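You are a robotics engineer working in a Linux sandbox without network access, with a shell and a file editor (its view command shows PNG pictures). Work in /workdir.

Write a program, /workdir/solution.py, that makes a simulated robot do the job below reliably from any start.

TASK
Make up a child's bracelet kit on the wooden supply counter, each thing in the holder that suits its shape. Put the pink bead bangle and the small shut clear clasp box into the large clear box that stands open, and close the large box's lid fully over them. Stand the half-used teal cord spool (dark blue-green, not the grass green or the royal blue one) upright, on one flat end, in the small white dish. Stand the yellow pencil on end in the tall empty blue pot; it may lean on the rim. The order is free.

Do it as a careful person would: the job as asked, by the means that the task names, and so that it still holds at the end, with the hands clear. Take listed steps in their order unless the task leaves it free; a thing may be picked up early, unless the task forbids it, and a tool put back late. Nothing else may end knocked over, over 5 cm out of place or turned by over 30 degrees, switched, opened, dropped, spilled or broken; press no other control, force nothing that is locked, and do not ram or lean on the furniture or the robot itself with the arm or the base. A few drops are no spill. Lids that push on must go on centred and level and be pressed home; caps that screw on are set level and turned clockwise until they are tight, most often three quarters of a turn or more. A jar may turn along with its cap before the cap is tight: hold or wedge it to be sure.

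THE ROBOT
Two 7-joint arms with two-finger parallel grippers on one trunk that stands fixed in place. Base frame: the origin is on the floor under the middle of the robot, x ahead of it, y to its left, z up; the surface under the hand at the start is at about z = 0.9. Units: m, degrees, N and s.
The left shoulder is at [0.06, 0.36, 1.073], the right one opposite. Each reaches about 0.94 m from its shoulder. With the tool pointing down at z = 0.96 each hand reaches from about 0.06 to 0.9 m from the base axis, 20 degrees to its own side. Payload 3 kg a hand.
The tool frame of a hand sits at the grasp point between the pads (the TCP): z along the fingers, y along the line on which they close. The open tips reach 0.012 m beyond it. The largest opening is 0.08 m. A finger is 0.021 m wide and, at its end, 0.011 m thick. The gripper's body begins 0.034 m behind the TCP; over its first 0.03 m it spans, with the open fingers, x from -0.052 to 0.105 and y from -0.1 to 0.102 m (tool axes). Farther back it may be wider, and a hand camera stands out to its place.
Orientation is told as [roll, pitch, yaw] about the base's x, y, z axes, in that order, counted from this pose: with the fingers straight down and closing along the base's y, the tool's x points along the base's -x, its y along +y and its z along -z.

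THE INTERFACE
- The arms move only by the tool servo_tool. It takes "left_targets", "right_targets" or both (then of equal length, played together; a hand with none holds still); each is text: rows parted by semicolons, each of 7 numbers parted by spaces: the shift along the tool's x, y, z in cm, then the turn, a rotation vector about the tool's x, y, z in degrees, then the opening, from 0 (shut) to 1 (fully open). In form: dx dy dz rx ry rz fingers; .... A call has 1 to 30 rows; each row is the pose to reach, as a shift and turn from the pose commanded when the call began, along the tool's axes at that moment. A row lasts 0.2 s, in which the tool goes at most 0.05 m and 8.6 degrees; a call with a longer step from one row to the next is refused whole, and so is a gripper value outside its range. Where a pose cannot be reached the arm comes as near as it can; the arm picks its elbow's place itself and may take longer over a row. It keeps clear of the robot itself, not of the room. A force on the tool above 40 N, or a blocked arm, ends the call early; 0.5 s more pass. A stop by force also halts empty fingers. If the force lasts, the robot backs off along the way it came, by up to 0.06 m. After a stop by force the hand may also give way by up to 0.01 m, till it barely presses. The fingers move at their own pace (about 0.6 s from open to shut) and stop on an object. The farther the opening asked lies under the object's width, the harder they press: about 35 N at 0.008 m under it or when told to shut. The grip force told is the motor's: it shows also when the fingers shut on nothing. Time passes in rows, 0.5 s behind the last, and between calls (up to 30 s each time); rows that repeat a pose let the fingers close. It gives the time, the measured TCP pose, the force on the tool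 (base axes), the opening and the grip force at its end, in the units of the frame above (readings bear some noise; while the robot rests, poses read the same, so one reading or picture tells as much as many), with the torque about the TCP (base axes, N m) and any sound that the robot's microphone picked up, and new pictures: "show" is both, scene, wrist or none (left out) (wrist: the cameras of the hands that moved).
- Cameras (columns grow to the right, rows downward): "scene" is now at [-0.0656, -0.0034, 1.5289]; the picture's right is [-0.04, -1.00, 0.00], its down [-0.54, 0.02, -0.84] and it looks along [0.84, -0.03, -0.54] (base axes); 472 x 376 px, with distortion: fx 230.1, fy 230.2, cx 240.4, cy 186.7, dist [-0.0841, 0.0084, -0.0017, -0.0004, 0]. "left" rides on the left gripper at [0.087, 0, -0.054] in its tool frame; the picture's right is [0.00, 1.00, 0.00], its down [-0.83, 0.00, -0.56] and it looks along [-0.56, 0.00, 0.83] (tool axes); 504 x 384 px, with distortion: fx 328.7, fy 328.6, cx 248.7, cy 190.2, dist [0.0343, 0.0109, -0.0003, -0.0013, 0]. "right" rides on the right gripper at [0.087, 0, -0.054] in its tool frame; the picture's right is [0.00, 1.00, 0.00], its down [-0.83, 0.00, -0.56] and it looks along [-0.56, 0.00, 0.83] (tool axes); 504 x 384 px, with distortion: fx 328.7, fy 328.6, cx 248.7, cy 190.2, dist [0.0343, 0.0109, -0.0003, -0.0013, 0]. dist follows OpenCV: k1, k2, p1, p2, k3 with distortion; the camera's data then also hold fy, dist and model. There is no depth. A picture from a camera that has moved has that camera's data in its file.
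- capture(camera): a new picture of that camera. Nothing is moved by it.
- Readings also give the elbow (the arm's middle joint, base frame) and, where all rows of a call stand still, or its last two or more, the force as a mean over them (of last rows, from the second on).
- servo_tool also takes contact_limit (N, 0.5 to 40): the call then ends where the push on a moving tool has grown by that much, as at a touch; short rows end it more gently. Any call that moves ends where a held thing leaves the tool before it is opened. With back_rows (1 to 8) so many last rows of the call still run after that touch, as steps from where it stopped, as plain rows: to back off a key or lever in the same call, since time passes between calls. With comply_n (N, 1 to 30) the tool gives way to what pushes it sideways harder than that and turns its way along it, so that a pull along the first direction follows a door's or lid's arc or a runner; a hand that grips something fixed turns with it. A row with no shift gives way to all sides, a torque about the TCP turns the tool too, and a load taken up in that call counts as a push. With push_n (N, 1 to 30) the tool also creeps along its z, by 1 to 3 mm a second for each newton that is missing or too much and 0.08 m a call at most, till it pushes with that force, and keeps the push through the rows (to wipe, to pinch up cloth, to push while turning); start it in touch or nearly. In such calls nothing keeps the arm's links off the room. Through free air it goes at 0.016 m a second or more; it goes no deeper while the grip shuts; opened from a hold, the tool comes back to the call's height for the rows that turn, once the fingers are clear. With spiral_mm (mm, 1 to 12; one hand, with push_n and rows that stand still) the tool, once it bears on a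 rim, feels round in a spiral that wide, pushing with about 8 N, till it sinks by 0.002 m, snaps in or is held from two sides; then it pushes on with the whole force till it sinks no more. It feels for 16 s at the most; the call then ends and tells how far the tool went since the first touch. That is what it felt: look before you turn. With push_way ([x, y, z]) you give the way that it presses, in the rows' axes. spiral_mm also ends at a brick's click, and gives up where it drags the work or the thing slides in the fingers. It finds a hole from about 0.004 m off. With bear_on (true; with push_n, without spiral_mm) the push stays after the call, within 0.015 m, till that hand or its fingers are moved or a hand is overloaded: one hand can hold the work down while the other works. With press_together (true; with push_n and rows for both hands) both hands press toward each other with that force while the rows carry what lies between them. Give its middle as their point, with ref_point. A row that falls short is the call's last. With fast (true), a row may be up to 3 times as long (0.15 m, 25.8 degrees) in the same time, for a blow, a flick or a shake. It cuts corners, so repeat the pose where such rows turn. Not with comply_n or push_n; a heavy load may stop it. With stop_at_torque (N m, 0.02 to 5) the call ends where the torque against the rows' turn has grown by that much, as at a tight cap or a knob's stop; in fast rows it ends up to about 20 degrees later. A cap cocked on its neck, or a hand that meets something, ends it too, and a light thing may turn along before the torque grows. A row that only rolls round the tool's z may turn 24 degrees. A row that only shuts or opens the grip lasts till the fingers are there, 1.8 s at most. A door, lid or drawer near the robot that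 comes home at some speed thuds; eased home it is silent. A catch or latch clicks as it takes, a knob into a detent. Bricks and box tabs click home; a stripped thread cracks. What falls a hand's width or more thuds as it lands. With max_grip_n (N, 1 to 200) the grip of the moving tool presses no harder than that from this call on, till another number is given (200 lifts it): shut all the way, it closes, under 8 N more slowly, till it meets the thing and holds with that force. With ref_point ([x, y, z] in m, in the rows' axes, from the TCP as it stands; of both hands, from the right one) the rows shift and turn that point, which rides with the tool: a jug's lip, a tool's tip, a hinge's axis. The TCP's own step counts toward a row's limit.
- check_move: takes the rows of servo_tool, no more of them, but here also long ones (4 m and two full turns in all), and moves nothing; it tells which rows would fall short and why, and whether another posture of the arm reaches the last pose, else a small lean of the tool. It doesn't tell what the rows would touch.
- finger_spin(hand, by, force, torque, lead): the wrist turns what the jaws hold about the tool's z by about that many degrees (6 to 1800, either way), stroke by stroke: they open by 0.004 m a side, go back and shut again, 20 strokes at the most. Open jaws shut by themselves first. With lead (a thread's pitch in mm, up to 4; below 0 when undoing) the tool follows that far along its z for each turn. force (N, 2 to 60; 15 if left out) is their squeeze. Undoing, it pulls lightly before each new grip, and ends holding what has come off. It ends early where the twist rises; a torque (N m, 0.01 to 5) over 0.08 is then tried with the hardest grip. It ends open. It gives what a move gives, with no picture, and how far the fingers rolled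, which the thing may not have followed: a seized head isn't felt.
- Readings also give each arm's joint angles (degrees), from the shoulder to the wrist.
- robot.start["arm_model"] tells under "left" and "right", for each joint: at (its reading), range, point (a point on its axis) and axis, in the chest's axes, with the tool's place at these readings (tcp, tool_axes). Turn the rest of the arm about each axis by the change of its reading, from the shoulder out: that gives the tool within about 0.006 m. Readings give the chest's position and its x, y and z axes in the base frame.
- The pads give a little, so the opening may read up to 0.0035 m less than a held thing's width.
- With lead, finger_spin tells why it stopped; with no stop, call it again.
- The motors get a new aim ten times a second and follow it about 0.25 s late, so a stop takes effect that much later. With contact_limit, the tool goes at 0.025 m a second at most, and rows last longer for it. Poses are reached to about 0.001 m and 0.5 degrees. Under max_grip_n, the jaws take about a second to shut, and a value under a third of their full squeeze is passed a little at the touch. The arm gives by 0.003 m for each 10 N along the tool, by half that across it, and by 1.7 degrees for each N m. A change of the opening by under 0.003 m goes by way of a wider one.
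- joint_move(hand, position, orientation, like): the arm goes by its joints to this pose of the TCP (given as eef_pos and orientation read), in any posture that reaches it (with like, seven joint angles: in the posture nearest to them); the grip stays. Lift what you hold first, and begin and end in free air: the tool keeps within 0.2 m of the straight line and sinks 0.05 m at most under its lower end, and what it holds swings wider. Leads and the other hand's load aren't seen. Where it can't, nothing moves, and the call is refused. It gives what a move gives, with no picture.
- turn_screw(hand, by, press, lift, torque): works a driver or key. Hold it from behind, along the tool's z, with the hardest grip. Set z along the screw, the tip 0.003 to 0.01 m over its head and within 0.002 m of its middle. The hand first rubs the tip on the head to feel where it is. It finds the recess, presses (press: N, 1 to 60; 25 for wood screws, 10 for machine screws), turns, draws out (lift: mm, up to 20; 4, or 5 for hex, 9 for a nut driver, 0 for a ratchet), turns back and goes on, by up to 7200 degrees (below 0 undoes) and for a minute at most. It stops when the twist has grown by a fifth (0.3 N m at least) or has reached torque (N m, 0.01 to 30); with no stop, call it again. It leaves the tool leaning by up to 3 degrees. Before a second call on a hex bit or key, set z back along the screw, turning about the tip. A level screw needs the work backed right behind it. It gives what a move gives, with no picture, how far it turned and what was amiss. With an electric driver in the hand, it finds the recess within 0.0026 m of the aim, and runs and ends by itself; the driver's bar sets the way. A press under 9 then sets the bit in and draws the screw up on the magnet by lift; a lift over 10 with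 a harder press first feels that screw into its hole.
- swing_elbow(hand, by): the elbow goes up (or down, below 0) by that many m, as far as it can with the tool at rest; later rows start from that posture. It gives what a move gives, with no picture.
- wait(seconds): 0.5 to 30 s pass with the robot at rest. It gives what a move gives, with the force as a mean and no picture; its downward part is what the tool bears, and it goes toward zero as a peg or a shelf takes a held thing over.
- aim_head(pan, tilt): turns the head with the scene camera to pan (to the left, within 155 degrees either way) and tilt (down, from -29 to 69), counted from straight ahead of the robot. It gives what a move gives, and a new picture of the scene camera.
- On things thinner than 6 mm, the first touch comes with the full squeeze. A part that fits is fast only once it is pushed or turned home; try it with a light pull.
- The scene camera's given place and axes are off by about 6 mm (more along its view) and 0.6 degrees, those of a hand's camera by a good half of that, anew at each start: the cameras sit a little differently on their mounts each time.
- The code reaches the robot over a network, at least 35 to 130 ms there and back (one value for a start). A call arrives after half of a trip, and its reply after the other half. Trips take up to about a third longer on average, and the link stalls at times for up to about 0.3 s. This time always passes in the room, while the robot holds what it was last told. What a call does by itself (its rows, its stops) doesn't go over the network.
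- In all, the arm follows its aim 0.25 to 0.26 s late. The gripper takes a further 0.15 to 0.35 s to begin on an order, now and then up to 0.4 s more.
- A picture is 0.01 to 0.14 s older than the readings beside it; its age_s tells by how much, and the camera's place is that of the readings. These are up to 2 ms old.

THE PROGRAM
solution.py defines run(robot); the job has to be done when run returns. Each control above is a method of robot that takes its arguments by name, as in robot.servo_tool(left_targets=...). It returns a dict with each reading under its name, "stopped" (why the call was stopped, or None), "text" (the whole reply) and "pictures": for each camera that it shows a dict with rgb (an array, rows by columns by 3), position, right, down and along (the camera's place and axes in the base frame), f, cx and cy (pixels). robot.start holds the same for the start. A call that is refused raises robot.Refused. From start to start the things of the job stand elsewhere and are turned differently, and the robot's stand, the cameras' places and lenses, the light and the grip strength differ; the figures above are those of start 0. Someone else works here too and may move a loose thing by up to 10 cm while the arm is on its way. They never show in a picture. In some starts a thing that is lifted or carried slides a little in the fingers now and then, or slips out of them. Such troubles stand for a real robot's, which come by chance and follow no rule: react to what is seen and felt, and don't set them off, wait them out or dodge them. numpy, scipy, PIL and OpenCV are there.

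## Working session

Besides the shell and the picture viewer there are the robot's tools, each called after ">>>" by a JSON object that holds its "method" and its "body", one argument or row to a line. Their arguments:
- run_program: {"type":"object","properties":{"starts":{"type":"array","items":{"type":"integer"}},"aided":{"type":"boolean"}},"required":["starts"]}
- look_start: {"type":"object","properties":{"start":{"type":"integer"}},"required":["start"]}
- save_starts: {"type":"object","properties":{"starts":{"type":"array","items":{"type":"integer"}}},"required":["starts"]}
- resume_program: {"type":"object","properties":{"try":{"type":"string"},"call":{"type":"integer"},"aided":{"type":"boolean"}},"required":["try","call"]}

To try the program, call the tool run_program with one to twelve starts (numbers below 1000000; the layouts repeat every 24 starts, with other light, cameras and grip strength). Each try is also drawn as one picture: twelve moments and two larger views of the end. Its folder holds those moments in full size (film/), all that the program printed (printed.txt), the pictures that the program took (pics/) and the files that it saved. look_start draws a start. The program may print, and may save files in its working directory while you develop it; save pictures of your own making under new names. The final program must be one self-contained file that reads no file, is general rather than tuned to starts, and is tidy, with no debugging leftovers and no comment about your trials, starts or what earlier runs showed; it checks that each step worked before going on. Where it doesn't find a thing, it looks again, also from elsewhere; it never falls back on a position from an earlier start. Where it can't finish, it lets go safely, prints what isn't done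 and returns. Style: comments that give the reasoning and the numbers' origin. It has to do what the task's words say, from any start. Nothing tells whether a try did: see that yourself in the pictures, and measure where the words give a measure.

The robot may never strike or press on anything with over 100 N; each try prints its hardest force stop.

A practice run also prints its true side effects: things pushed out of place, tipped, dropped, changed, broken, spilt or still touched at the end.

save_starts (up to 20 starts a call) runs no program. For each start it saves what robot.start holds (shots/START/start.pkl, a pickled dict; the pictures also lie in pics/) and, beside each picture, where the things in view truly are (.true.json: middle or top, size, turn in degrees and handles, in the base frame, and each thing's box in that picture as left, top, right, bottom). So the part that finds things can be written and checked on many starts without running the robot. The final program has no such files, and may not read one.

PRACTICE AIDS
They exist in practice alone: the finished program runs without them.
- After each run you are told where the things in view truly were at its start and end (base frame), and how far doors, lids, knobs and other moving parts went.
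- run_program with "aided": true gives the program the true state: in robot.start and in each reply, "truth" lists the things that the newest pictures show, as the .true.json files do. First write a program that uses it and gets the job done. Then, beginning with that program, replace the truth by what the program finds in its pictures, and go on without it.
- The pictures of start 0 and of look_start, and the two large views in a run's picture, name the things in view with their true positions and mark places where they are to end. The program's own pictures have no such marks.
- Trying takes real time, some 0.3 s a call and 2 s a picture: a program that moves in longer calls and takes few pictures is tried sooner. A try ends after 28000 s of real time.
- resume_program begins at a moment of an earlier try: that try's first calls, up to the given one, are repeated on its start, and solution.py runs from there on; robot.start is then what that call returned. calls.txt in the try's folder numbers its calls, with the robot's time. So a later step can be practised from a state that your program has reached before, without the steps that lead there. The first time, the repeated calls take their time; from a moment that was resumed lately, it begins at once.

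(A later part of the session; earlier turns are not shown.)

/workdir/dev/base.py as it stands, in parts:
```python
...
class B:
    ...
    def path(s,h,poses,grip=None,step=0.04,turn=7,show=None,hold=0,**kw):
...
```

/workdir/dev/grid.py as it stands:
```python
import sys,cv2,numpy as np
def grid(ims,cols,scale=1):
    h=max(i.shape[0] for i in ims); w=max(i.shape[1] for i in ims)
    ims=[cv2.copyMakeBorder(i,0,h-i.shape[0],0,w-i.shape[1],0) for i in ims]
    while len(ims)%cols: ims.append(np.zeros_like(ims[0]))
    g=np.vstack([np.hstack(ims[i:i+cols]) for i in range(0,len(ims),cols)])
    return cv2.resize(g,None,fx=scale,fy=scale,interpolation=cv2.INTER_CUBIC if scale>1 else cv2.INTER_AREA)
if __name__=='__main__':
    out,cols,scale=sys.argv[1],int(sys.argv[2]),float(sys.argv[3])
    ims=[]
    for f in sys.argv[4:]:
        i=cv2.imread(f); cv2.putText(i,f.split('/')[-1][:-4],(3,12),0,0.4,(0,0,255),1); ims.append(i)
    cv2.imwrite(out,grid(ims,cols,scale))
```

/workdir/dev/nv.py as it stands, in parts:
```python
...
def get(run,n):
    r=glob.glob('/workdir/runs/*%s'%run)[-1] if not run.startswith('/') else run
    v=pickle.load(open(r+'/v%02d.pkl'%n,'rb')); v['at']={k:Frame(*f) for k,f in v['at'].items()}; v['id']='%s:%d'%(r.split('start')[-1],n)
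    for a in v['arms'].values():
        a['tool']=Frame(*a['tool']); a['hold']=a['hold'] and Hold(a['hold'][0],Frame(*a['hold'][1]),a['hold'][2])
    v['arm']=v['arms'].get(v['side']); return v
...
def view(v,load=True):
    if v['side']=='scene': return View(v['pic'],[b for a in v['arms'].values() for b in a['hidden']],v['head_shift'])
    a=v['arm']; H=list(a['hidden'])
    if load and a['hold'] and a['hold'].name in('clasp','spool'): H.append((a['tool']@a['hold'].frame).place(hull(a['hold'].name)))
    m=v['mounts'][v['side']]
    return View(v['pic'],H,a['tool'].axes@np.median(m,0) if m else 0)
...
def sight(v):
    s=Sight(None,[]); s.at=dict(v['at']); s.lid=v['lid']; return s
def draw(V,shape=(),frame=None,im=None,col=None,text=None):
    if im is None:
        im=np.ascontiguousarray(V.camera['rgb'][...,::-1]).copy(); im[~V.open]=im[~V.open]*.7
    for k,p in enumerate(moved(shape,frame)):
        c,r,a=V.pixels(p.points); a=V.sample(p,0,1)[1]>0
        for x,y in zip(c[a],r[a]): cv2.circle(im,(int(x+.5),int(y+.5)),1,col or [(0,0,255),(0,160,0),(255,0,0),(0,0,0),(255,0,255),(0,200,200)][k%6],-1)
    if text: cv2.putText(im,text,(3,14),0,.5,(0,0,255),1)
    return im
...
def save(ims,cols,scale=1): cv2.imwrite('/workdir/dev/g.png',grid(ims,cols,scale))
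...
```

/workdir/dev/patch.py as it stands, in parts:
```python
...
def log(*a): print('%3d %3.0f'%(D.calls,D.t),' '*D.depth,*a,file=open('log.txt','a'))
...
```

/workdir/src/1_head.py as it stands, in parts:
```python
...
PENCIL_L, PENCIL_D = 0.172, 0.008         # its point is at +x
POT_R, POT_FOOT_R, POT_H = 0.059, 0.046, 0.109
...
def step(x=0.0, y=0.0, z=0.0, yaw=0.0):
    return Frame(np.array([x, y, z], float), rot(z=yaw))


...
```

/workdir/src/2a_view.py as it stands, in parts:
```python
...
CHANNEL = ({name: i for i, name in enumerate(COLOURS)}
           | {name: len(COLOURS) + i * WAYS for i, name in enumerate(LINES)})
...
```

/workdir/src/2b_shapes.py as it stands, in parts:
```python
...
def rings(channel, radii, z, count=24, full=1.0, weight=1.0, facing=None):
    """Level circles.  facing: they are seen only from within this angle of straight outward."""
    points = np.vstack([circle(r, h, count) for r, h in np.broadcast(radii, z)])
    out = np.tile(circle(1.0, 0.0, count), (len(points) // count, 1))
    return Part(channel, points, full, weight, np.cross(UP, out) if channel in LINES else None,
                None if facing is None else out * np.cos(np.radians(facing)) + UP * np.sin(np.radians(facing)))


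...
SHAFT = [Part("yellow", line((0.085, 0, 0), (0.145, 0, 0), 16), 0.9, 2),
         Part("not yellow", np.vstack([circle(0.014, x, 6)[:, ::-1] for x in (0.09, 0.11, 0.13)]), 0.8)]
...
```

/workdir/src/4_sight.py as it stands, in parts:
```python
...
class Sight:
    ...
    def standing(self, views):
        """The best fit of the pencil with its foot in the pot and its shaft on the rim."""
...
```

>>> {"method": "run_program", "body": {
  "starts": [72,73,74,75,76,77,78,79,80,81],
  "aided": true
}}

```text
start 72: the program ran to its end; ended at 373 s after 201 calls; force stops 0; side effects: none; picture: runs/016_start72/film.png
truly, at the start (base frame, m): bead bangle middle [0.449, -0.299, 0.904], turned 1.0 degrees; card box middle [0.612, -0.178, 0.918], turned -170.0 degrees; clasp box middle [0.49, -0.419, 0.904], turned -37.0 degrees; card box lid middle [0.623, -0.245, 0.991], turned to 100.1 degrees (shut 0.0, open 170.0); half-used cord spool middle [0.613, 0.183, 0.923], turned 7.0 degrees; sorting dish middle [0.768, -0.035, 0.916], turned -143.0 degrees; pencil middle [0.507, 0.142, 0.904], turned 77.0 degrees; spare tool pot middle [0.61, 0.291, 0.955], turned -81.0 degrees; spray bottle trigger middle [0.814, -0.304, 1.125], turned to -0.0 degrees (shut 0.0, open 20.0); clasp box lid middle [0.49, -0.419, 0.912], turned to -0.0 degrees (shut 0.0, open 170.0); lobster clasp middle [0.516, -0.424, 0.903], turned -50.0 degrees; lobster clasp middle [0.509, -0.433, 0.903], turned 135.0 degrees; lobster clasp middle [0.503, -0.443, 0.903], turned -28.0 degrees; spray bottle middle [0.82, -0.34, 1.035], turned -80.0 degrees; microfibre cloth middle [0.557, -0.582, 0.903]
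truly, at the end (base frame, m): bead bangle middle [0.449, -0.299, 0.904], turned 1.0 degrees; card box middle [0.612, -0.178, 0.918], turned -170.0 degrees; clasp box middle [0.49, -0.419, 0.904], turned -37.0 degrees; card box lid middle [0.623, -0.245, 0.991], turned to 100.1 degrees (shut 0.0, open 170.0); half-used cord spool middle [0.613, 0.183, 0.923], turned 7.0 degrees; sorting dish middle [0.768, -0.035, 0.916], turned -143.0 degrees; pencil middle [0.597, 0.284, 0.969], turned 18.0 degrees; spare tool pot middle [0.61, 0.291, 0.955], turned -81.0 degrees; clasp box lid middle [0.49, -0.419, 0.912], turned to -0.0 degrees (shut 0.0, open 170.0); lobster clasp middle [0.503, -0.443, 0.903], turned -28.0 degrees; microfibre cloth middle [0.557, -0.582, 0.903]
truly, parts that move: card box lid turns from 0 (shut) to 170 (open) degrees: 100.1 at the start, 100.1 to 100.1 on the way, 100.1 at the end; spray bottle trigger turns from 0 (shut) to 20 (open) degrees: -0 at the start, -0 to -0 on the way, -0 at the end; clasp box lid turns from 0 (shut) to 170 (open) degrees: -0 at the start, -0 to -0 on the way, -0 at the end; top supply unit drawer slides from 0 (shut) to 475 (open) mm: 0 at the start, 0 to 0 on the way, 0 at the end; second supply unit drawer slides from 0 (shut) to 475 (open) mm: 0 at the start, 0 to 0 on the way, 0 at the end; work lamp switch slides from 0 (shut) to 2 (open) mm: -0 at the start, -0 to -0 on the way, -0 at the end
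Not done: the pencil does not stand in the pot.

start 73: the program ran to its end; ended at 139 s after 76 calls; force stops 0; side effects: none; picture: runs/016_start73/film.png
truly, at the start (base frame, m): bead bangle middle [0.605, -0.344, 0.904], turned -52.0 degrees; card box middle [0.854, -0.135, 0.918], turned 95.0 degrees; clasp box middle [0.578, -0.201, 0.904], turned 149.0 degrees; card box lid middle [0.786, -0.141, 0.991], turned to 100.1 degrees (shut 0.0, open 170.0); half-used cord spool middle [0.567, -0.052, 0.923], turned -147.0 degrees; sorting dish middle [0.727, -0.117, 0.916], turned -3.0 degrees; pencil middle [0.496, 0.208, 0.904], turned 73.0 degrees; spare tool pot middle [0.689, 0.266, 0.955], turned -5.0 degrees; spray bottle trigger middle [0.864, -0.304, 1.125], turned to -0.0 degrees (shut 0.0, open 20.0); clasp box lid middle [0.578, -0.201, 0.912], turned to -0.0 degrees (shut 0.0, open 170.0); lobster clasp middle [0.552, -0.199, 0.903], turned 134.0 degrees; lobster clasp middle [0.558, -0.189, 0.903], turned -40.0 degrees; lobster clasp middle [0.563, -0.18, 0.903], turned 158.0 degrees; spray bottle middle [0.87, -0.34, 1.035], turned -80.0 degrees
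truly, at the end (base frame, m): bead bangle middle [0.605, -0.344, 0.904], turned -52.0 degrees; card box middle [0.854, -0.135, 0.918], turned 95.0 degrees; clasp box middle [0.578, -0.201, 0.904], turned 149.0 degrees; card box lid middle [0.786, -0.141, 0.991], turned to 100.1 degrees (shut 0.0, open 170.0); half-used cord spool middle [0.567, -0.052, 0.923], turned -147.0 degrees; sorting dish middle [0.727, -0.117, 0.916], turned -3.0 degrees; pencil middle [0.645, 0.265, 0.986], turned 8.0 degrees; spare tool pot middle [0.689, 0.266, 0.955], turned -5.0 degrees
truly, parts that move: card box lid turns from 0 (shut) to 170 (open) degrees: 100.1 at the start, 100.1 to 100.1 on the way, 100.1 at the end; spray bottle trigger turns from 0 (shut) to 20 (open) degrees: -0 at the start, -0 to -0 on the way, -0 at the end; clasp box lid turns from 0 (shut) to 170 (open) degrees: -0 at the start, -0 to -0 on the way, -0 at the end; top supply unit drawer slides from 0 (shut) to 475 (open) mm: 0 at the start, 0 to 0 on the way, 0 at the end; second supply unit drawer slides from 0 (shut) to 475 (open) mm: 0 at the start, 0 to 0 on the way, 0 at the end; dial turns from 0 (shut) to 355 (open) degrees: 0 at the start, 0 to 0 on the way, 0 at the end
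The kit is made up.

start 74: the program ran to its end; ended at 243 s after 125 calls; force stops 0; side effects: none; picture: runs/016_start74/film.png
truly, at the start (base frame, m): bead bangle middle [0.717, -0.194, 0.904], turned -27.0 degrees; card box middle [0.538, -0.014, 0.918], turned 25.0 degrees; clasp box middle [0.648, -0.389, 0.904], turned 61.0 degrees; card box lid middle [0.509, 0.048, 0.991], turned to 100.1 degrees (shut 0.0, open 170.0); half-used cord spool middle [0.684, 0.063, 0.923], turned -96.0 degrees; sorting dish middle [0.791, -0.07, 0.916], turned 114.0 degrees; pencil middle [0.467, 0.198, 0.904], turned 75.0 degrees; spare tool pot middle [0.668, 0.25, 0.955], turned 114.0 degrees; spray bottle trigger middle [0.814, -0.354, 1.125], turned to -0.0 degrees (shut 0.0, open 20.0); bead jar lid middle [0.8, 0.16, 0.994], turned -90.0 degrees; bead jar middle [0.8, 0.16, 0.949], turned -90.0 degrees; lobster clasp middle [0.65, -0.363, 0.903], turned 47.0 degrees; clasp box lid middle [0.648, -0.39, 0.912], turned to -0.0 degrees (shut 0.0, open 170.0); lobster clasp middle [0.659, -0.369, 0.903], turned -127.0 degrees; bead tub middle [0.825, 0.275, 0.92], turned -90.0 degrees; lobster clasp middle [0.669, -0.373, 0.903], turned 69.0 degrees
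truly, at the end (base frame, m): bead bangle middle [0.717, -0.194, 0.904], turned -27.0 degrees; card box middle [0.536, -0.017, 0.918], turned 26.0 degrees; clasp box middle [0.648, -0.389, 0.904], turned 61.0 degrees; card box lid middle [0.508, 0.041, 0.991], turned to 96.2 degrees (shut 0.0, open 170.0); half-used cord spool middle [0.684, 0.063, 0.923], turned -96.0 degrees; sorting dish middle [0.791, -0.07, 0.916], turned 114.0 degrees; pencil middle [0.675, 0.236, 0.969], turned 125.0 degrees; spare tool pot middle [0.668, 0.25, 0.955], turned 114.0 degrees
truly, parts that move: card box lid turns from 0 (shut) to 170 (open) degrees: 100.1 at the start, 96.2 to 100.1 on the way, 96.2 at the end; spray bottle trigger turns from 0 (shut) to 20 (open) degrees: -0 at the start, -0 to -0 on the way, -0 at the end; clasp box lid turns from 0 (shut) to 170 (open) degrees: -0 at the start, -0 to -0 on the way, -0 at the end; top supply unit drawer slides from 0 (shut) to 475 (open) mm: 0 at the start, 0 to 0 on the way, 0 at the end; second supply unit drawer slides from 0 (shut) to 475 (open) mm: 0 at the start, 0 to 0 on the way, 0 at the end; dial turns from 0 (shut) to 355 (open) degrees: 0 at the start, 0 to 0 on the way, 0 at the end
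Not done: the pencil does not stand in the pot.

start 75: the program ran to its end; ended at 97 s after 52 calls; force stops 0; side effects: none; picture: runs/016_start75/film.png
truly, at the start (base frame, m): bead bangle middle [0.542, -0.359, 0.904], turned -104.0 degrees; card box middle [0.763, -0.093, 0.918], turned -49.0 degrees; clasp box middle [0.654, -0.352, 0.904], turned 125.0 degrees; card box lid middle [0.815, -0.048, 0.991], turned to 100.1 degrees (shut 0.0, open 170.0); half-used cord spool middle [0.506, -0.014, 0.923], turned -84.0 degrees; sorting dish middle [0.783, 0.087, 0.916], turned -131.0 degrees; pencil middle [0.521, 0.131, 0.904], turned -133.0 degrees; spare tool pot middle [0.547, 0.325, 0.955], turned -96.0 degrees; lobster clasp middle [0.631, -0.339, 0.903], turned 111.0 degrees; clasp box lid middle [0.654, -0.352, 0.912], turned to -0.0 degrees (shut 0.0, open 170.0); lobster clasp middle [0.64, -0.333, 0.903], turned -62.0 degrees; lobster clasp middle [0.649, -0.327, 0.903], turned 133.0 degrees; spray bottle middle [0.87, -0.34, 1.035], turned -80.0 degrees; microfibre cloth middle [0.607, -0.582, 0.903]; bead jar lid middle [0.85, 0.21, 0.994], turned -90.0 degrees
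truly, at the end (base frame, m): bead bangle middle [0.542, -0.359, 0.904], turned -104.0 degrees; card box middle [0.763, -0.093, 0.918], turned -49.0 degrees; clasp box middle [0.654, -0.352, 0.904], turned 125.0 degrees; card box lid middle [0.815, -0.048, 0.991], turned to 100.1 degrees (shut 0.0, open 170.0); half-used cord spool middle [0.506, -0.014, 0.923], turned -84.0 degrees; sorting dish middle [0.783, 0.087, 0.916], turned -131.0 degrees; pencil middle [0.519, 0.293, 0.986], turned -134.0 degrees; spare tool pot middle [0.547, 0.325, 0.955], turned -96.0 degrees
truly, parts that move: card box lid turns from 0 (shut) to 170 (open) degrees: 100.1 at the start, 100.1 to 100.1 on the way, 100.1 at the end; clasp box lid turns from 0 (shut) to 170 (open) degrees: -0 at the start, -0 to -0 on the way, -0 at the end; spray bottle trigger turns from 0 (shut) to 20 (open) degrees: -0 at the start, -0 to -0 on the way, -0 at the end; top supply unit drawer slides from 0 (shut) to 475 (open) mm: 0 at the start, 0 to 0 on the way, 0 at the end; second supply unit drawer slides from 0 (shut) to 475 (open) mm: 0 at the start, 0 to 0 on the way, 0 at the end
The kit is made up.

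start 76: the program ran to its end; ended at 108 s after 50 calls; force stops 0; side effects: none; picture: runs/016_start76/film.png
truly, at the start (base frame, m): bead bangle middle [0.458, -0.31, 0.904], turned -70.0 degrees; card box middle [0.678, -0.002, 0.918], turned 162.0 degrees; clasp box middle [0.666, -0.162, 0.904], turned -53.0 degrees; card box lid middle [0.656, -0.067, 0.991], turned to 100.1 degrees (shut 0.0, open 170.0); half-used cord spool middle [0.658, 0.325, 0.923], turned 99.0 degrees; sorting dish middle [0.686, 0.205, 0.916], turned -173.0 degrees; pencil middle [0.509, 0.04, 0.904], turned -102.0 degrees; spare tool pot middle [0.5, 0.333, 0.955], turned 19.0 degrees; spray bottle trigger middle [0.814, -0.304, 1.125], turned to -0.0 degrees (shut 0.0, open 20.0); clasp box lid middle [0.666, -0.162, 0.912], turned to -0.0 degrees (shut 0.0, open 170.0); bead jar lid middle [0.8, 0.21, 0.994], turned -90.0 degrees
truly, at the end (base frame, m): bead bangle middle [0.458, -0.31, 0.904], turned -70.0 degrees; card box middle [0.678, -0.002, 0.918], turned 162.0 degrees; clasp box middle [0.666, -0.162, 0.904], turned -53.0 degrees; card box lid middle [0.656, -0.067, 0.991], turned to 100.1 degrees (shut 0.0, open 170.0); half-used cord spool middle [0.658, 0.325, 0.923], turned 99.0 degrees; sorting dish middle [0.686, 0.205, 0.916], turned -173.0 degrees; pencil middle [0.49, 0.323, 0.968], turned 47.0 degrees; spare tool pot middle [0.5, 0.333, 0.955], turned 19.0 degrees; microfibre cloth middle [0.557, -0.582, 0.903]
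truly, parts that move: card box lid turns from 0 (shut) to 170 (open) degrees: 100.1 at the start, 100.1 to 100.1 on the way, 100.1 at the end; spray bottle trigger turns from 0 (shut) to 20 (open) degrees: -0 at the start, -0 to -0 on the way, -0 at the end; clasp box lid turns from 0 (shut) to 170 (open) degrees: -0 at the start, -0 to -0 on the way, -0 at the end; top supply unit drawer slides from 0 (shut) to 475 (open) mm: 0 at the start, 0 to 0 on the way, 0 at the end; second supply unit drawer slides from 0 (shut) to 475 (open) mm: 0 at the start, 0 to 0 on the way, 0 at the end
The kit is made up.

start 77: the program ran to its end; ended at 178 s after 101 calls; force stops 0; side effects: pencil on the floor; pencil was dropped, not set down; picture: runs/016_start77/film.png
truly, at the start (base frame, m): bead bangle middle [0.539, -0.188, 0.904], turned -5.0 degrees; card box middle [0.739, -0.062, 0.918], turned -57.0 degrees; clasp box middle [0.655, -0.246, 0.904], turned 99.0 degrees; card box lid middle [0.797, -0.025, 0.991], turned to 100.1 degrees (shut 0.0, open 170.0); half-used cord spool middle [0.776, 0.086, 0.923], turned 173.0 degrees; sorting dish middle [0.65, 0.109, 0.916], turned 86.0 degrees; pencil middle [0.585, 0.21, 0.904], turned 13.0 degrees; spare tool pot middle [0.673, 0.332, 0.955], turned 129.0 degrees; lobster clasp middle [0.64, -0.224, 0.903], turned 84.0 degrees; clasp box lid middle [0.655, -0.246, 0.912], turned to -0.0 degrees (shut 0.0, open 170.0); lobster clasp middle [0.662, -0.221, 0.903], turned 107.0 degrees; bead jar lid middle [0.85, 0.26, 0.994], turned -90.0 degrees
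truly, at the end (base frame, m): bead bangle middle [0.539, -0.188, 0.904], turned -5.0 degrees; card box middle [0.739, -0.062, 0.918], turned -57.0 degrees; clasp box middle [0.655, -0.246, 0.904], turned 99.0 degrees; card box lid middle [0.797, -0.025, 0.991], turned to 100.1 degrees (shut 0.0, open 170.0); half-used cord spool middle [0.776, 0.086, 0.923], turned 173.0 degrees; sorting dish middle [0.65, 0.109, 0.916], turned 86.0 degrees; spare tool pot middle [0.673, 0.332, 0.955], turned 129.0 degrees
truly, parts that move: card box lid turns from 0 (shut) to 170 (open) degrees: 100.1 at the start, 100.1 to 100.1 on the way, 100.1 at the end; clasp box lid turns from 0 (shut) to 170 (open) degrees: -0 at the start, -0 to -0 on the way, -0 at the end; spray bottle trigger turns from 0 (shut) to 20 (open) degrees: -0 at the start, -0 to -0 on the way, -0 at the end; top supply unit drawer slides from 0 (shut) to 475 (open) mm: 0 at the start, 0 to 0 on the way, 0 at the end; second supply unit drawer slides from 0 (shut) to 475 (open) mm: 0 at the start, 0 to 0 on the way, 0 at the end; work lamp switch slides from 0 (shut) to 2 (open) mm: -0 at the start, -0 to -0 on the way, -0 at the end
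The pencil slipped out of the fingers.
Not done: the pencil does not stand in the pot.

start 78: the program ran to its end; ended at 99 s after 51 calls; force stops 0; side effects: none; picture: runs/016_start78/film.png
truly, at the start (base frame, m): bead bangle middle [0.712, -0.344, 0.904], turned -178.0 degrees; card box middle [0.728, -0.022, 0.918], turned -179.0 degrees; clasp box middle [0.592, -0.345, 0.904], turned -164.0 degrees; card box lid middle [0.729, -0.091, 0.991], turned to 100.1 degrees (shut 0.0, open 170.0); half-used cord spool middle [0.691, 0.172, 0.923], turned 61.0 degrees; sorting dish middle [0.862, 0.078, 0.916], turned -96.0 degrees; pencil middle [0.572, 0.141, 0.904], turned 134.0 degrees; spare tool pot middle [0.745, 0.299, 0.955], turned -168.0 degrees; clasp box lid middle [0.592, -0.345, 0.912], turned to -0.0 degrees (shut 0.0, open 170.0); spray bottle trigger middle [0.914, -0.304, 1.125], turned to -0.0 degrees (shut 0.0, open 20.0); lobster clasp middle [0.566, -0.341, 0.903], turned -156.0 degrees; lobster clasp middle [0.569, -0.351, 0.903], turned 7.0 degrees; lobster clasp middle [0.572, -0.362, 0.903], turned -177.0 degrees; bead jar lid middle [0.9, 0.21, 0.994], turned -90.0 degrees
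truly, at the end (base frame, m): bead bangle middle [0.712, -0.344, 0.904], turned -178.0 degrees; card box middle [0.728, -0.022, 0.918], turned -179.0 degrees; clasp box middle [0.592, -0.345, 0.904], turned -164.0 degrees; card box lid middle [0.729, -0.091, 0.991], turned to 100.1 degrees (shut 0.0, open 170.0); half-used cord spool middle [0.691, 0.172, 0.923], turned 61.0 degrees; sorting dish middle [0.862, 0.078, 0.916], turned -96.0 degrees; pencil middle [0.747, 0.314, 0.969], turned 89.0 degrees; spare tool pot middle [0.745, 0.299, 0.955], turned -168.0 degrees; clasp box lid middle [0.592, -0.345, 0.912], turned to -0.0 degrees (shut 0.0, open 170.0)
truly, parts that move: card box lid turns from 0 (shut) to 170 (open) degrees: 100.1 at the start, 100.1 to 100.1 on the way, 100.1 at the end; clasp box lid turns from 0 (shut) to 170 (open) degrees: -0 at the start, -0 to -0 on the way, -0 at the end; spray bottle trigger turns from 0 (shut) to 20 (open) degrees: -0 at the start, -0 to -0 on the way, -0 at the end; top supply unit drawer slides from 0 (shut) to 475 (open) mm: 0 at the start, 0 to 0 on the way, 0 at the end; second supply unit drawer slides from 0 (shut) to 475 (open) mm: 0 at the start, 0 to 0 on the way, 0 at the end
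The kit is made up.

start 79: the program ran to its end; ended at 99 s after 49 calls; force stops 1, the hardest at 40 N; side effects: none; picture: runs/016_start79/film.png
truly, at the start (base frame, m): bead bangle middle [0.542, -0.417, 0.904], turned -81.0 degrees; card box middle [0.54, -0.148, 0.918], turned -66.0 degrees; clasp box middle [0.639, -0.415, 0.904], turned -112.0 degrees; card box lid middle [0.602, -0.12, 0.991], turned to 100.1 degrees (shut 0.0, open 170.0); half-used cord spool middle [0.772, -0.09, 0.923], turned 112.0 degrees; sorting dish middle [0.799, 0.093, 0.916], turned -124.0 degrees; pencil middle [0.511, 0.142, 0.904], turned 34.0 degrees; spare tool pot middle [0.595, 0.311, 0.955], turned -103.0 degrees; spray bottle trigger middle [0.814, -0.304, 1.125], turned to -0.0 degrees (shut 0.0, open 20.0); bead jar lid middle [0.8, 0.21, 0.994], turned -90.0 degrees; bead jar middle [0.8, 0.21, 0.949], turned -90.0 degrees; spray bottle middle [0.82, -0.34, 1.035], turned -80.0 degrees; clasp box lid middle [0.639, -0.415, 0.912], turned to -0.0 degrees (shut 0.0, open 170.0); lobster clasp middle [0.62, -0.433, 0.903], turned -104.0 degrees; lobster clasp middle [0.63, -0.436, 0.903], turned 58.0 degrees; lobster clasp middle [0.641, -0.441, 0.903], turned -125.0 degrees
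truly, at the end (base frame, m): bead bangle middle [0.542, -0.417, 0.904], turned -81.0 degrees; card box middle [0.54, -0.148, 0.918], turned -66.0 degrees; clasp box middle [0.639, -0.415, 0.904], turned -112.0 degrees; card box lid middle [0.602, -0.12, 0.991], turned to 100.1 degrees (shut 0.0, open 170.0); half-used cord spool middle [0.772, -0.09, 0.923], turned 112.0 degrees; sorting dish middle [0.799, 0.093, 0.916], turned -124.0 degrees; pencil middle [0.581, 0.311, 0.968], turned 3.0 degrees; spare tool pot middle [0.595, 0.311, 0.955], turned -103.0 degrees; microfibre cloth middle [0.557, -0.582, 0.903]
truly, parts that move: card box lid turns from 0 (shut) to 170 (open) degrees: 100.1 at the start, 100.1 to 100.1 on the way, 100.1 at the end; spray bottle trigger turns from 0 (shut) to 20 (open) degrees: -0 at the start, -0 to -0 on the way, -0 at the end; clasp box lid turns from 0 (shut) to 170 (open) degrees: -0 at the start, -0 to -0 on the way, -0 at the end; top supply unit drawer slides from 0 (shut) to 475 (open) mm: 0 at the start, 0 to 0 on the way, 0 at the end; second supply unit drawer slides from 0 (shut) to 475 (open) mm: 0 at the start, 0 to 0 on the way, 0 at the end
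The kit is made up.

start 80: the program ran to its end; ended at 103 s after 54 calls; force stops 0; side effects: none; picture: runs/016_start80/film.png
truly, at the start (base frame, m): bead bangle middle [0.749, -0.382, 0.904], turned -137.0 degrees; card box middle [0.594, -0.211, 0.918], turned -5.0 degrees; clasp box middle [0.762, -0.249, 0.904], turned -8.0 degrees; card box lid middle [0.6, -0.142, 0.991], turned to 100.1 degrees (shut 0.0, open 170.0); half-used cord spool middle [0.613, -0.028, 0.923], turned 45.0 degrees; sorting dish middle [0.867, -0.069, 0.916], turned -136.0 degrees; pencil middle [0.528, 0.191, 0.904], turned 133.0 degrees; spare tool pot middle [0.696, 0.159, 0.955], turned 135.0 degrees; spray bottle trigger middle [0.864, -0.304, 1.125], turned to -0.0 degrees (shut 0.0, open 20.0); spray bottle middle [0.87, -0.34, 1.035], turned -80.0 degrees; clasp box lid middle [0.762, -0.249, 0.912], turned to -0.0 degrees (shut 0.0, open 170.0); bead jar lid middle [0.85, 0.21, 0.994], turned -90.0 degrees
truly, at the end (base frame, m): bead bangle middle [0.749, -0.382, 0.904], turned -137.0 degrees; card box middle [0.594, -0.211, 0.918], turned -5.0 degrees; clasp box middle [0.762, -0.249, 0.904], turned -8.0 degrees; card box lid middle [0.6, -0.142, 0.991], turned to 100.1 degrees (shut 0.0, open 170.0); half-used cord spool middle [0.613, -0.028, 0.923], turned 45.0 degrees; sorting dish middle [0.867, -0.069, 0.916], turned -136.0 degrees; pencil middle [0.65, 0.158, 0.988], turned 172.0 degrees; spare tool pot middle [0.696, 0.159, 0.955], turned 136.0 degrees
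truly, parts that move: card box lid turns from 0 (shut) to 170 (open) degrees: 100.1 at the start, 100.1 to 100.1 on the way, 100.1 at the end; spray bottle trigger turns from 0 (shut) to 20 (open) degrees: -0 at the start, -0 to -0 on the way, -0 at the end; clasp box lid turns from 0 (shut) to 170 (open) degrees: -0 at the start, -0 to -0 on the way, -0 at the end; top supply unit drawer slides from 0 (shut) to 475 (open) mm: 0 at the start, 0 to 0 on the way, 0 at the end; second supply unit drawer slides from 0 (shut) to 475 (open) mm: 0 at the start, 0 to 0 on the way, 0 at the end
The kit is made up.

start 81: the program ran to its end; ended at 1127 s after 586 calls; force stops 0; side effects: none; picture: runs/016_start81/film.png
truly, at the start (base frame, m): bead bangle middle [0.558, -0.269, 0.904], turned 37.0 degrees; card box middle [0.738, -0.321, 0.918], turned 92.0 degrees; clasp box middle [0.893, -0.575, 0.904], turned -81.0 degrees; card box lid middle [0.67, -0.324, 0.991], turned to 100.1 degrees (shut 0.0, open 170.0); half-used cord spool middle [0.717, -0.002, 0.923], turned 66.0 degrees; sorting dish middle [0.927, -0.184, 0.916], turned 178.0 degrees; pencil middle [0.569, 0.13, 0.904], turned 89.0 degrees; spare tool pot middle [0.685, 0.203, 0.955], turned -72.0 degrees; microfibre cloth middle [0.657, -0.582, 0.903]
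truly, at the end (base frame, m): bead bangle middle [0.558, -0.269, 0.904], turned 37.0 degrees; card box middle [0.738, -0.321, 0.918], turned 92.0 degrees; clasp box middle [0.893, -0.575, 0.904], turned -81.0 degrees; card box lid middle [0.67, -0.324, 0.991], turned to 100.1 degrees (shut 0.0, open 170.0); half-used cord spool middle [0.717, -0.002, 0.923], turned 66.0 degrees; sorting dish middle [0.927, -0.184, 0.916], turned 178.0 degrees; pencil middle [0.672, 0.209, 0.969], turned -42.0 degrees; spare tool pot middle [0.685, 0.203, 0.955], turned -71.0 degrees
truly, parts that move: card box lid turns from 0 (shut) to 170 (open) degrees: 100.1 at the start, 100.1 to 100.1 on the way, 100.1 at the end; spray bottle trigger turns from 0 (shut) to 20 (open) degrees: -0 at the start, -0 to -0 on the way, -0 at the end; top supply unit drawer slides from 0 (shut) to 475 (open) mm: 0 at the start, 0 to 0 on the way, 0 at the end; second supply unit drawer slides from 0 (shut) to 475 (open) mm: 0 at the start, 0 to 0 on the way, 0 at the end; clasp box lid turns from 0 (shut) to 170 (open) degrees: -0 at the start, -0 to -0 on the way, -0 at the end; work lamp switch slides from 0 (shut) to 2 (open) mm: -0 at the start, -0 to -0 on the way, -0 at the end
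The pencil slipped out of the fingers.
The pencil slipped out of the fingers.
Not done: the pencil does not stand in the pot.
```

```bash
cd /workdir; cat > dev/lg.sh <<'E'
# filtered log: sh dev/lg.sh start maxlines [from]
f=$(ls -d /workdir/runs/*_start$1 | tail -1)
echo "== $f"; cut -c1-175 $f/log.txt | grep -v "track -> v[0-9]* [a-z]* True [0-9.() ]* err" | grep -v "find -> v8 [a-z]* True [0-9.() ]* err" | grep -v "track -> .*\(LOST\|True  \)" | tail -n +${3:-3} | head -${2:-60}
E
sh dev/lg.sh 77 30; sh dev/lg.sh 79 30; sh dev/lg.sh 72 32;  sh dev/lg.sh 81 50
```

```text
== /workdir/runs/016_start77
 20  26   choose -> pencil left  [  0.528   0.197   0.915  12.094   2.514 -11.734] 
 23  56   ~~ pencil [0.585, 0.21, 0.904] [0.546, 0.178, 0.904] 13.0 0
 24  56    find -> v10 pencil True 0.54(0.97) 1.00(0.32) 1.09(0.97) err 4 1 °-0 tilt 0/0 
 26  58   choose -> pencil left  [  0.491   0.165   0.915  12.927   2.685 -11.696] 
 32  68     STOP 2 N stopped in row 10 (left hand): the force on the tool changed by as much as was asked; the commanded pose now lies on the row's line, as far along as t
 32  68    feel -> True left 5.4 mm 
 35  72   take -> True w 0.0066 
 37  75   STOP 1 N stopped in row 10 (left hand): the held thing left the tool; the commanded pose is now the measured one
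 37  75   SOUND heard: thud, thud
 38  77   still_holds -> SLIP at [  0.51    0.18    1.074  21.461  -4.444 -10.155] 
 38  77   seek pencil
 41  78     find -> v13 pencil False 0.15(0.97) 1.05(0.45) 1.03(0.44) 1.03(0.44) 1.02(0.44) 1.01(0.44) 1.04(0.43) 0.84(0.49) 1.03(0.46) 1.01(0.46) LOST 
 44  83     find -> v14 pencil False 0.14(0.97) 1.05(0.43) 1.00(0.44) 1.02(0.43) 0.00(0.00) 0.00(0.00) 1.01(0.44) 1.02(0.44) LOST 
 44  83     find -> v14 pencil False 0.13(1.00) 1.05(0.43) 0.31(0.88) 0.31(0.88) 0.25(0.98) 0.25(0.98) 0.25(0.98) 0.25(0.98) 0.32(0.87) 0.32(0.87) LOST 
 47  88     find -> v15 pencil False 0.14(0.97) 1.05(0.45) 0.34(0.79) 0.33(0.79) 0.33(0.78) 0.31(0.79) 0.24(0.97) 0.24(0.97) 0.40(0.76) 0.36(0.77) LOST 
 47  88     find -> v15 pencil False 0.12(1.01) 1.05(0.43) 0.27(0.82) 0.27(0.82) 0.21(1.00) 0.21(1.00) 0.21(1.00) 0.20(1.01) 0.31(0.84) 0.31(0.84) LOST 
 47  88   survey 
 65 116     find -> v23 box True 0.96(1.01) err -2 -1 °-1 tilt 0/0 
 65 116     find -> v23 dish True 1.05(1.01) err -1 -1 °0 tilt 0/0 
 65 116     find -> v23 pot True 1.08(1.00) err 2 -0 °0 tilt 0/0 
 65 116     find -> v23 clasp True 0.99(1.01) err -1 -1 °-2 tilt 0/0 
 65 116     find -> v23 bangle True 1.08(1.01) err 0 -1 °0 tilt 0/0 
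 65 116     find -> v23 spool True 1.10(1.01) err -1 -1 °0 tilt 0/0 
 65 116     find -> v23 pencil True 0.14(1.00) 0.91(0.81) !! err 356 -749 °-11 tilt 0/128 
 65 116    chart -> lid 100 head [8.615 4.332 0.   ] 1.06(0.95) jar [0.848 0.258] bottle [ 0.871 -0.285] lamp [ 0.937 -0.66 ] cpu 12
 66 116   choose -> pencil right  [  0.514  -0.67    0.915   6.892   1.44  -11.913] 
 68 133    find -> v24 pencil True 0.35(0.97) 1.00(0.32) 0.68(0.97) 0.82(0.76) !! err 437 -789 °-61 tilt 0/128 
 70 135    check_move: right hand would fall short: row 9, 10, 11, 12 (row 9: joint 1, 7 at its end (1 is at the shoulder); short by 0.18 m and 4.0 degrees; another posture of
 71 135    check_move: right hand would fall short: row 11, 12, 13, 14 (row 11: joint 1 at its end (1 is at the shoulder); short by 0.153 m and 3.0 degrees; another posture of
 72 135    check_move: right hand would fall short: row 9, 10, 11, 12 (row 9: joint 1, 7 at its end (1 is at the shoulder); short by 0.182 m and 4.0 degrees; another posture o
== /workdir/runs/016_start79
 20  27   choose -> pencil left  [   0.462    0.109    0.916 -146.023   13.413  -19.902] 
 27  60     STOP 1 N stopped in row 10 (left hand): the force on the tool passed its limit at 40 N (the readings are from after the stop); the commanded pose is now the me
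 27  60    feel -> True left 4.9 mm 
 30  65   take -> True w 0.0064 
 34  72   read_hold -> v11 1.09(0.97) slide [0. 0. 0.] turn [0. 0. 0.] err -1 1 °0 tilt 87/87 
 36  74   land [   0.538    0.324    1.044 -111.366  -64.135    1.795] 
 37  80    feel -> False left 0.3 mm 
 38  84     STOP 1 N stopped in row 22 (left hand): the force on the tool changed by as much as was asked; the commanded pose now lies on the row's line, as far along as t
 38  84    feel -> True left 6.3 mm 
 42  89   land -> True 
 42  89   seek pencil
 45  92     find -> v13 pencil False 0.30(0.97) 1.07(0.97) LOST 
 48  95     find -> v14 pencil False 0.20(0.97) 0.91(0.97) LOST 
 48  95     find -> v14 pencil True 0.27(1.00) 0.99(1.00) 0.99(1.00) err -5 -3 °6 tilt 49/81 
 49  98  END cpu 26
== /workdir/runs/016_start72
 20  25   choose -> pencil left  [   0.494    0.085    0.916 -103.544   23.333   -5.621] 
 26  52     STOP 1 N stopped in row 10 (left hand): the force on the tool changed by as much as was asked; the commanded pose now lies on the row's line, as far along as t
 26  52    feel -> True left 4.7 mm 
 29  58   take -> True w 0.0063 
 33  64   read_hold -> v11 0.00(0.00) slide [0. 0. 0.] turn [0. 0. 0.] err -0 0 °1 tilt 87/87 
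 35  66   land [  0.568   0.264   1.044 -66.366 -46.62  -44.081] 
 36  71    feel -> False left 0.2 mm 
 37  76     STOP 1 N stopped in row 22 (left hand): the force on the tool changed by as much as was asked; the commanded pose now lies on the row's line, as far along as t
 37  76    feel -> True left 3.7 mm 
 38  76    track -> v12 pot True 1.09(0.80) !! err -10 3 °0 tilt 0/0 
 41  81    ~~ pencil [0.583, 0.262, 0.983] [0.597, 0.284, 0.969] 18.0 111
 41  81   land -> True 
 41  81   seek pencil
 44  84     find -> v13 pencil False 0.23(0.97) 0.91(0.97) LOST 
 47  86    track -> v14 pencil True 0.81(0.97) !! err -21 -34 °16 tilt 0/111 
 48  86   choose -> pencil left  [ 0.527  0.216  0.915 34.366  6.774 -9.905] cpu 11
 51 104    find -> v15 pencil False 0.18(0.97) 1.05(0.43) 1.02(0.43) 1.01(0.43) 1.01(0.41) 1.01(0.40) 1.01(0.40) 1.01(0.40) 1.05(0.48) 0.00(0.00) LOST 
 53 107    find -> v16 pencil False 0.18(0.97) 1.05(0.43) 1.01(0.43) 1.01(0.43) 0.94(0.44) 1.01(0.40) 1.01(0.40) 1.01(0.40) 1.05(0.48) 0.00(0.00) LOST 
 53 107   seek pencil
 58 111     find -> v17 pencil False 0.16(0.97) 1.05(0.45) 1.01(0.40) 0.00(0.00) 0.00(0.00) 0.00(0.00) 0.00(0.00) 0.00(0.00) 0.98(0.44) 1.01(0.40) LOST 
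 61 115     find -> v18 pencil False 0.25(0.97) 0.57(0.97) 0.42(0.97) 0.42(0.97) 0.41(0.97) 0.38(0.97) 0.37(0.97) 0.37(0.97) 0.47(0.97) 0.45(0.97) LOST 
 61 115     find -> v18 pencil False 0.22(1.00) 0.39(1.00) 0.34(1.00) 0.33(1.00) 0.32(1.00) 0.32(0.99) 0.32(1.00) 0.31(1.00) 0.39(1.00) 0.38(0.99) LOST 
 64 120    track -> v19 pencil True 1.06(0.97) !! err -5 -46 °28 tilt 0/111 
 65 120   choose -> pencil left  [  0.55    0.195   0.916  46.321  17.357 -16.575] cpu 6
 68 133    find -> v20 pencil False 0.19(0.97) 1.05(0.44) 1.03(0.44) 1.02(0.41) 0.00(0.00) 0.00(0.00) 0.00(0.00) 0.00(0.00) 0.00(0.00) 0.00(0.00) LOST 
 70 135    find -> v21 pencil False 0.18(0.97) 1.05(0.44) 1.01(0.46) 1.04(0.44) 1.02(0.41) 0.00(0.00) 0.00(0.00) 0.00(0.00) 0.00(0.00) 0.00(0.00) LOST 
 70 135   seek pencil
 75 139     find -> v22 pencil False 0.18(0.97) 0.93(0.95) LOST 
 78 142     find -> v23 pencil False 0.19(0.97) 0.19(0.95) 0.26(0.97) 0.25(0.97) 0.25(0.97) 0.25(0.97) 0.24(0.97) 0.23(0.97) 0.26(0.97) 0.26(0.97) LOST 
 78 142     find -> v23 pencil False 0.18(1.00) 0.54(0.99) 0.50(1.00) 0.48(1.00) 0.33(1.00) 0.78(1.00) 0.76(1.00) LOST 
 81 148     find -> v24 pencil False 0.57(0.97) 0.92(0.97) LOST 
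 81 148     find -> v24 pencil False 0.33(1.01) 0.49(1.01) 0.42(1.01) 0.42(1.01) 0.40(1.01) 0.37(1.01) 0.36(1.01) 0.67(1.01) 0.57(1.01) LOST 
== /workdir/runs/016_start81
 20  25   choose -> pencil left  [  0.569   0.071   0.916 -90.709  23.998  -0.297] 
 26  59     STOP 1 N stopped in row 10 (left hand): the force on the tool changed by as much as was asked; the commanded pose now lies on the row's line, as far along as t
 26  59    feel -> True left 4.6 mm 
 29  66   take -> True w 0.0066 
 31  68   STOP 1 N stopped in row 7 (left hand): the held thing left the tool; the commanded pose is now the measured one
 32  70   still_holds -> SLIP at [  0.55    0.068   0.952 -91.896 -12.214  -9.112] 
 32  70   seek pencil
 38  73   choose -> pencil left  [  0.561   0.059   0.916 -95.208  23.901  -2.179] 
 44  82     STOP 1 N stopped in row 10 (left hand): the force on the tool changed by as much as was asked; the commanded pose now lies on the row's line, as far along as t
 44  82    feel -> True left 4.7 mm 
 47  89    STOP 1 N stopped in row 4 (left hand): the held thing left the tool; the commanded pose is now the measured one
 48  91    still_holds -> SLIP at [  0.561   0.061   0.951 -94.164  24.016  -2.031] 
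 48  91   take -> False w 0.0277 
 51  92   choose -> pencil left  [  0.563   0.059   0.916 -93.946  23.943  -1.652] 
 57 103     STOP 1 N stopped in row 10 (left hand): the force on the tool changed by as much as was asked; the commanded pose now lies on the row's line, as far along as t
 57 103    feel -> True left 5.0 mm 
 60 108   take -> True w 0.0062 
 64 115   read_hold -> v17 1.20(0.97) slide [  9.   5. -20.] turn [-2. 21.  4.] err 6 -0 °-5 tilt 68/83 
 64 115   first -> NONE 
 68 122   read_hold -> v18 0.00(0.00) slide [  9.   5. -20.] turn [-2. 21.  4.] err -0 -6 °-5 tilt 0/34 
 70 123   land [   0.568   -0.09     0.916 -205.672   -0.46    -3.481] ASIDE
 72 128     STOP 0 N stopped in row 17 (left hand): the force on the tool changed by as much as was asked; the commanded pose now lies on the row's line, as far along as t
 72 128    feel -> True left 1.9 mm 
 76 132   land -> True 
 79 143   choose -> pencil right  [  0.564  -0.089   0.916 154.59  -10.298 -21.678] 
 86 154     STOP 1 N stopped in row 10 (right hand): the force on the tool changed by as much as was asked; the commanded pose now lies on the row's line, as far along as 
 86 154    feel -> True left 4.7 mm 
 89 160   take -> True w 0.0068 
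 93 168   read_hold -> v22 0.92(0.85) slide [0. 0. 0.] turn [0. 0. 0.] !! err -2 11 °26 tilt 87/69 
 95 170   land [  0.632   0.191   1.044 111.366  64.135   1.795] 
 96 176    feel -> False left 0.3 mm 
 97 180    feel -> False left 0.4 mm 
101 185   land -> True 
101 185   seek pencil
106 194     find -> v24 pencil False 0.16(0.97) 0.25(0.90) 1.00(0.44) 1.00(0.44) 1.01(0.43) 0.00(0.00) 0.99(0.46) 1.00(0.44) LOST 
109 199     find -> v25 pencil False 0.21(0.97) 1.04(0.97) LOST 
109 199     find -> v25 pencil False 0.20(1.00) 0.72(1.00) 0.55(1.00) 0.55(1.00) 0.53(1.00) 0.45(1.00) 0.42(1.00) 0.77(1.00) 0.79(1.00) LOST 
112 204     find -> v26 pencil False 0.26(0.97) 1.11(0.97) LOST 
112 204     find -> v26 pencil False 0.21(1.01) 0.82(1.01) 0.82(1.01) LOST 
112 204   survey 
130 228     find -> v34 box True 0.94(1.01) err -0 -2 °-0 tilt 0/0 
130 228     find -> v34 dish True 1.06(1.01) err -4 -3 °0 tilt 0/0 
130 228     find -> v34 pot True 1.05(1.01) err 2 -0 °0 tilt 0/0 
130 228     find -> v34 clasp True 0.90(0.98) err 0 -3 °-1 tilt 0/0 
130 228     find -> v34 bangle True 1.07(1.01) err 1 -1 °0 tilt 0/0 
130 228     find -> v34 spool True 1.07(1.01) err 1 -2 °0 tilt 0/0 
130 228     find -> v34 pencil False 0.81(1.01) 0.81(1.01) LOST 
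130 228    chart -> lid 100 head [ 7.991 -1.761  0.   ] 1.06(0.94) jar [0.903 0.209] bottle [ 0.924 -0.337] lamp [ 0.989 -0.709] cpu 9
130 228   survey 
147 256     find -> v42 box True 0.82(1.01) err -2 -2 °0 tilt 0/0 
```

```bash
cd /workdir; python3 - <<'E'
import sys; sys.path.insert(0,'dev')
from nv import *
ims=[]
for r,n in (('start72',13),('start72',14),('start72',18),('start81',25),('start81',26),('start77',23-6)):
    v=get(r,n); V=view(v); S=sight(v); f=S.standing([V]); t=v['T']['pencil']; print(r,n,f.match,f.frame.tilt,t['centre'],t['tilt'],t['yaw'])
    ims.append(draw(V,SHAFT,f.frame@step(x=-PENCIL_L/2,z=PENCIL_D/2),text=v['id']))
save(ims,3)
E
sed -n 30,40p runs/016_start77/calls.txt | cut -c1-300; ls runs/016_start77/film
```

```text
start72 13 0.91433537 50.58128350783847 [0.597, 0.284, 0.969] 111 18.0
start72 14 1.1045843 49.619810594750334 [0.597, 0.284, 0.969] 111 18.0
start72 18 0.5731778 51.25087499040685 [0.597, 0.284, 0.969] 111 18.0
start81 25 1.0377839 49.32244003365198 [0.672, 0.209, 0.969] 48 -42.0
start81 26 1.1078979 49.14473281426753 [0.672, 0.209, 0.969] 48 -42.0
start77 17 1.0 72.5528115767178 [0.218, 0.086, 0.022] 128 -162.0
30 63.8 s capture
31 64.9 s servo_tool
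32 67.6 s servo_tool
33 68.4 s servo_tool
34 71.0 s servo_tool
35 72.4 s servo_tool
36 72.7 s check_move
37 75.2 s servo_tool
38 77.0 s servo_tool
39 77.1 s check_move
40 78.5 s servo_tool
00_0s.png
01_8s.png
02_26s.png
03_51s.png
04_64s.png
05_77s.png
06_96s.png
07_108s.png
08_117s.png
09_137s.png
10_163s.png
11_178s.png
```

View /workdir/dev/g.png

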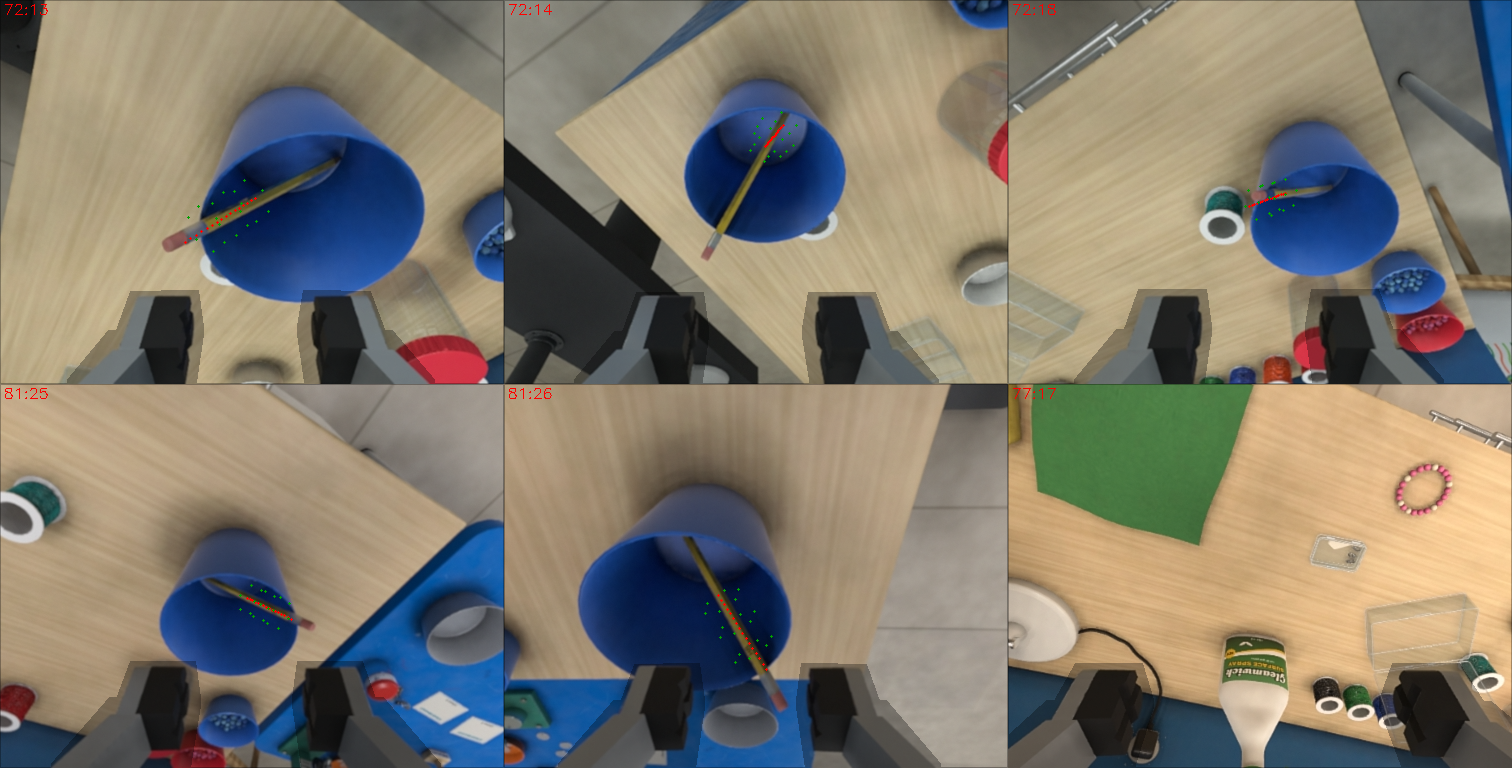

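```bash
cd /workdir; python3 - <<'E'
import sys; sys.path.insert(0,'dev')
from nv import *
ims=[]
for r,n in (('start59',31),('start57',36),('start48',33),('start61',29),('start80',13),('start73',13)):
    v=get(r,n); V=view(v); S=sight(v); f=S.standing([V]); t=v['T']['pencil']; print(r,n,f.match,f.frame.tilt,t['centre'],t['tilt'],t['yaw'])
    im=draw(V,[rings('yellow',0.054,POT_H,60)],v['at']['pot'],text=v['id'])
    Y=V.levels[0][CHANNEL['yellow']]; im[Y>128]=(0,0,255)
    ims.append(im)
save(ims,3)
E
```

```text
start59 31 1.0307775 75.24586325107134 [0.641, 0.24, 0.988] 92 1.0
start57 36 1.070361 77.61509968595017 [0.638, 0.206, 0.988] 93 -1.0
start48 33 1.0520937 77.61509968595017 [0.564, 0.291, 0.987] 77 3.0
start61 29 1.1008629 69.58616618681573 [0.731, 0.284, 0.988] 93 -133.0
start80 13 1.0541803 50.038613300641664 [0.652, 0.158, 0.988] 85 172.0
start73 13 1.0 72.5528115767178 [0.696, 0.079, 0.904] 0 93.0
```

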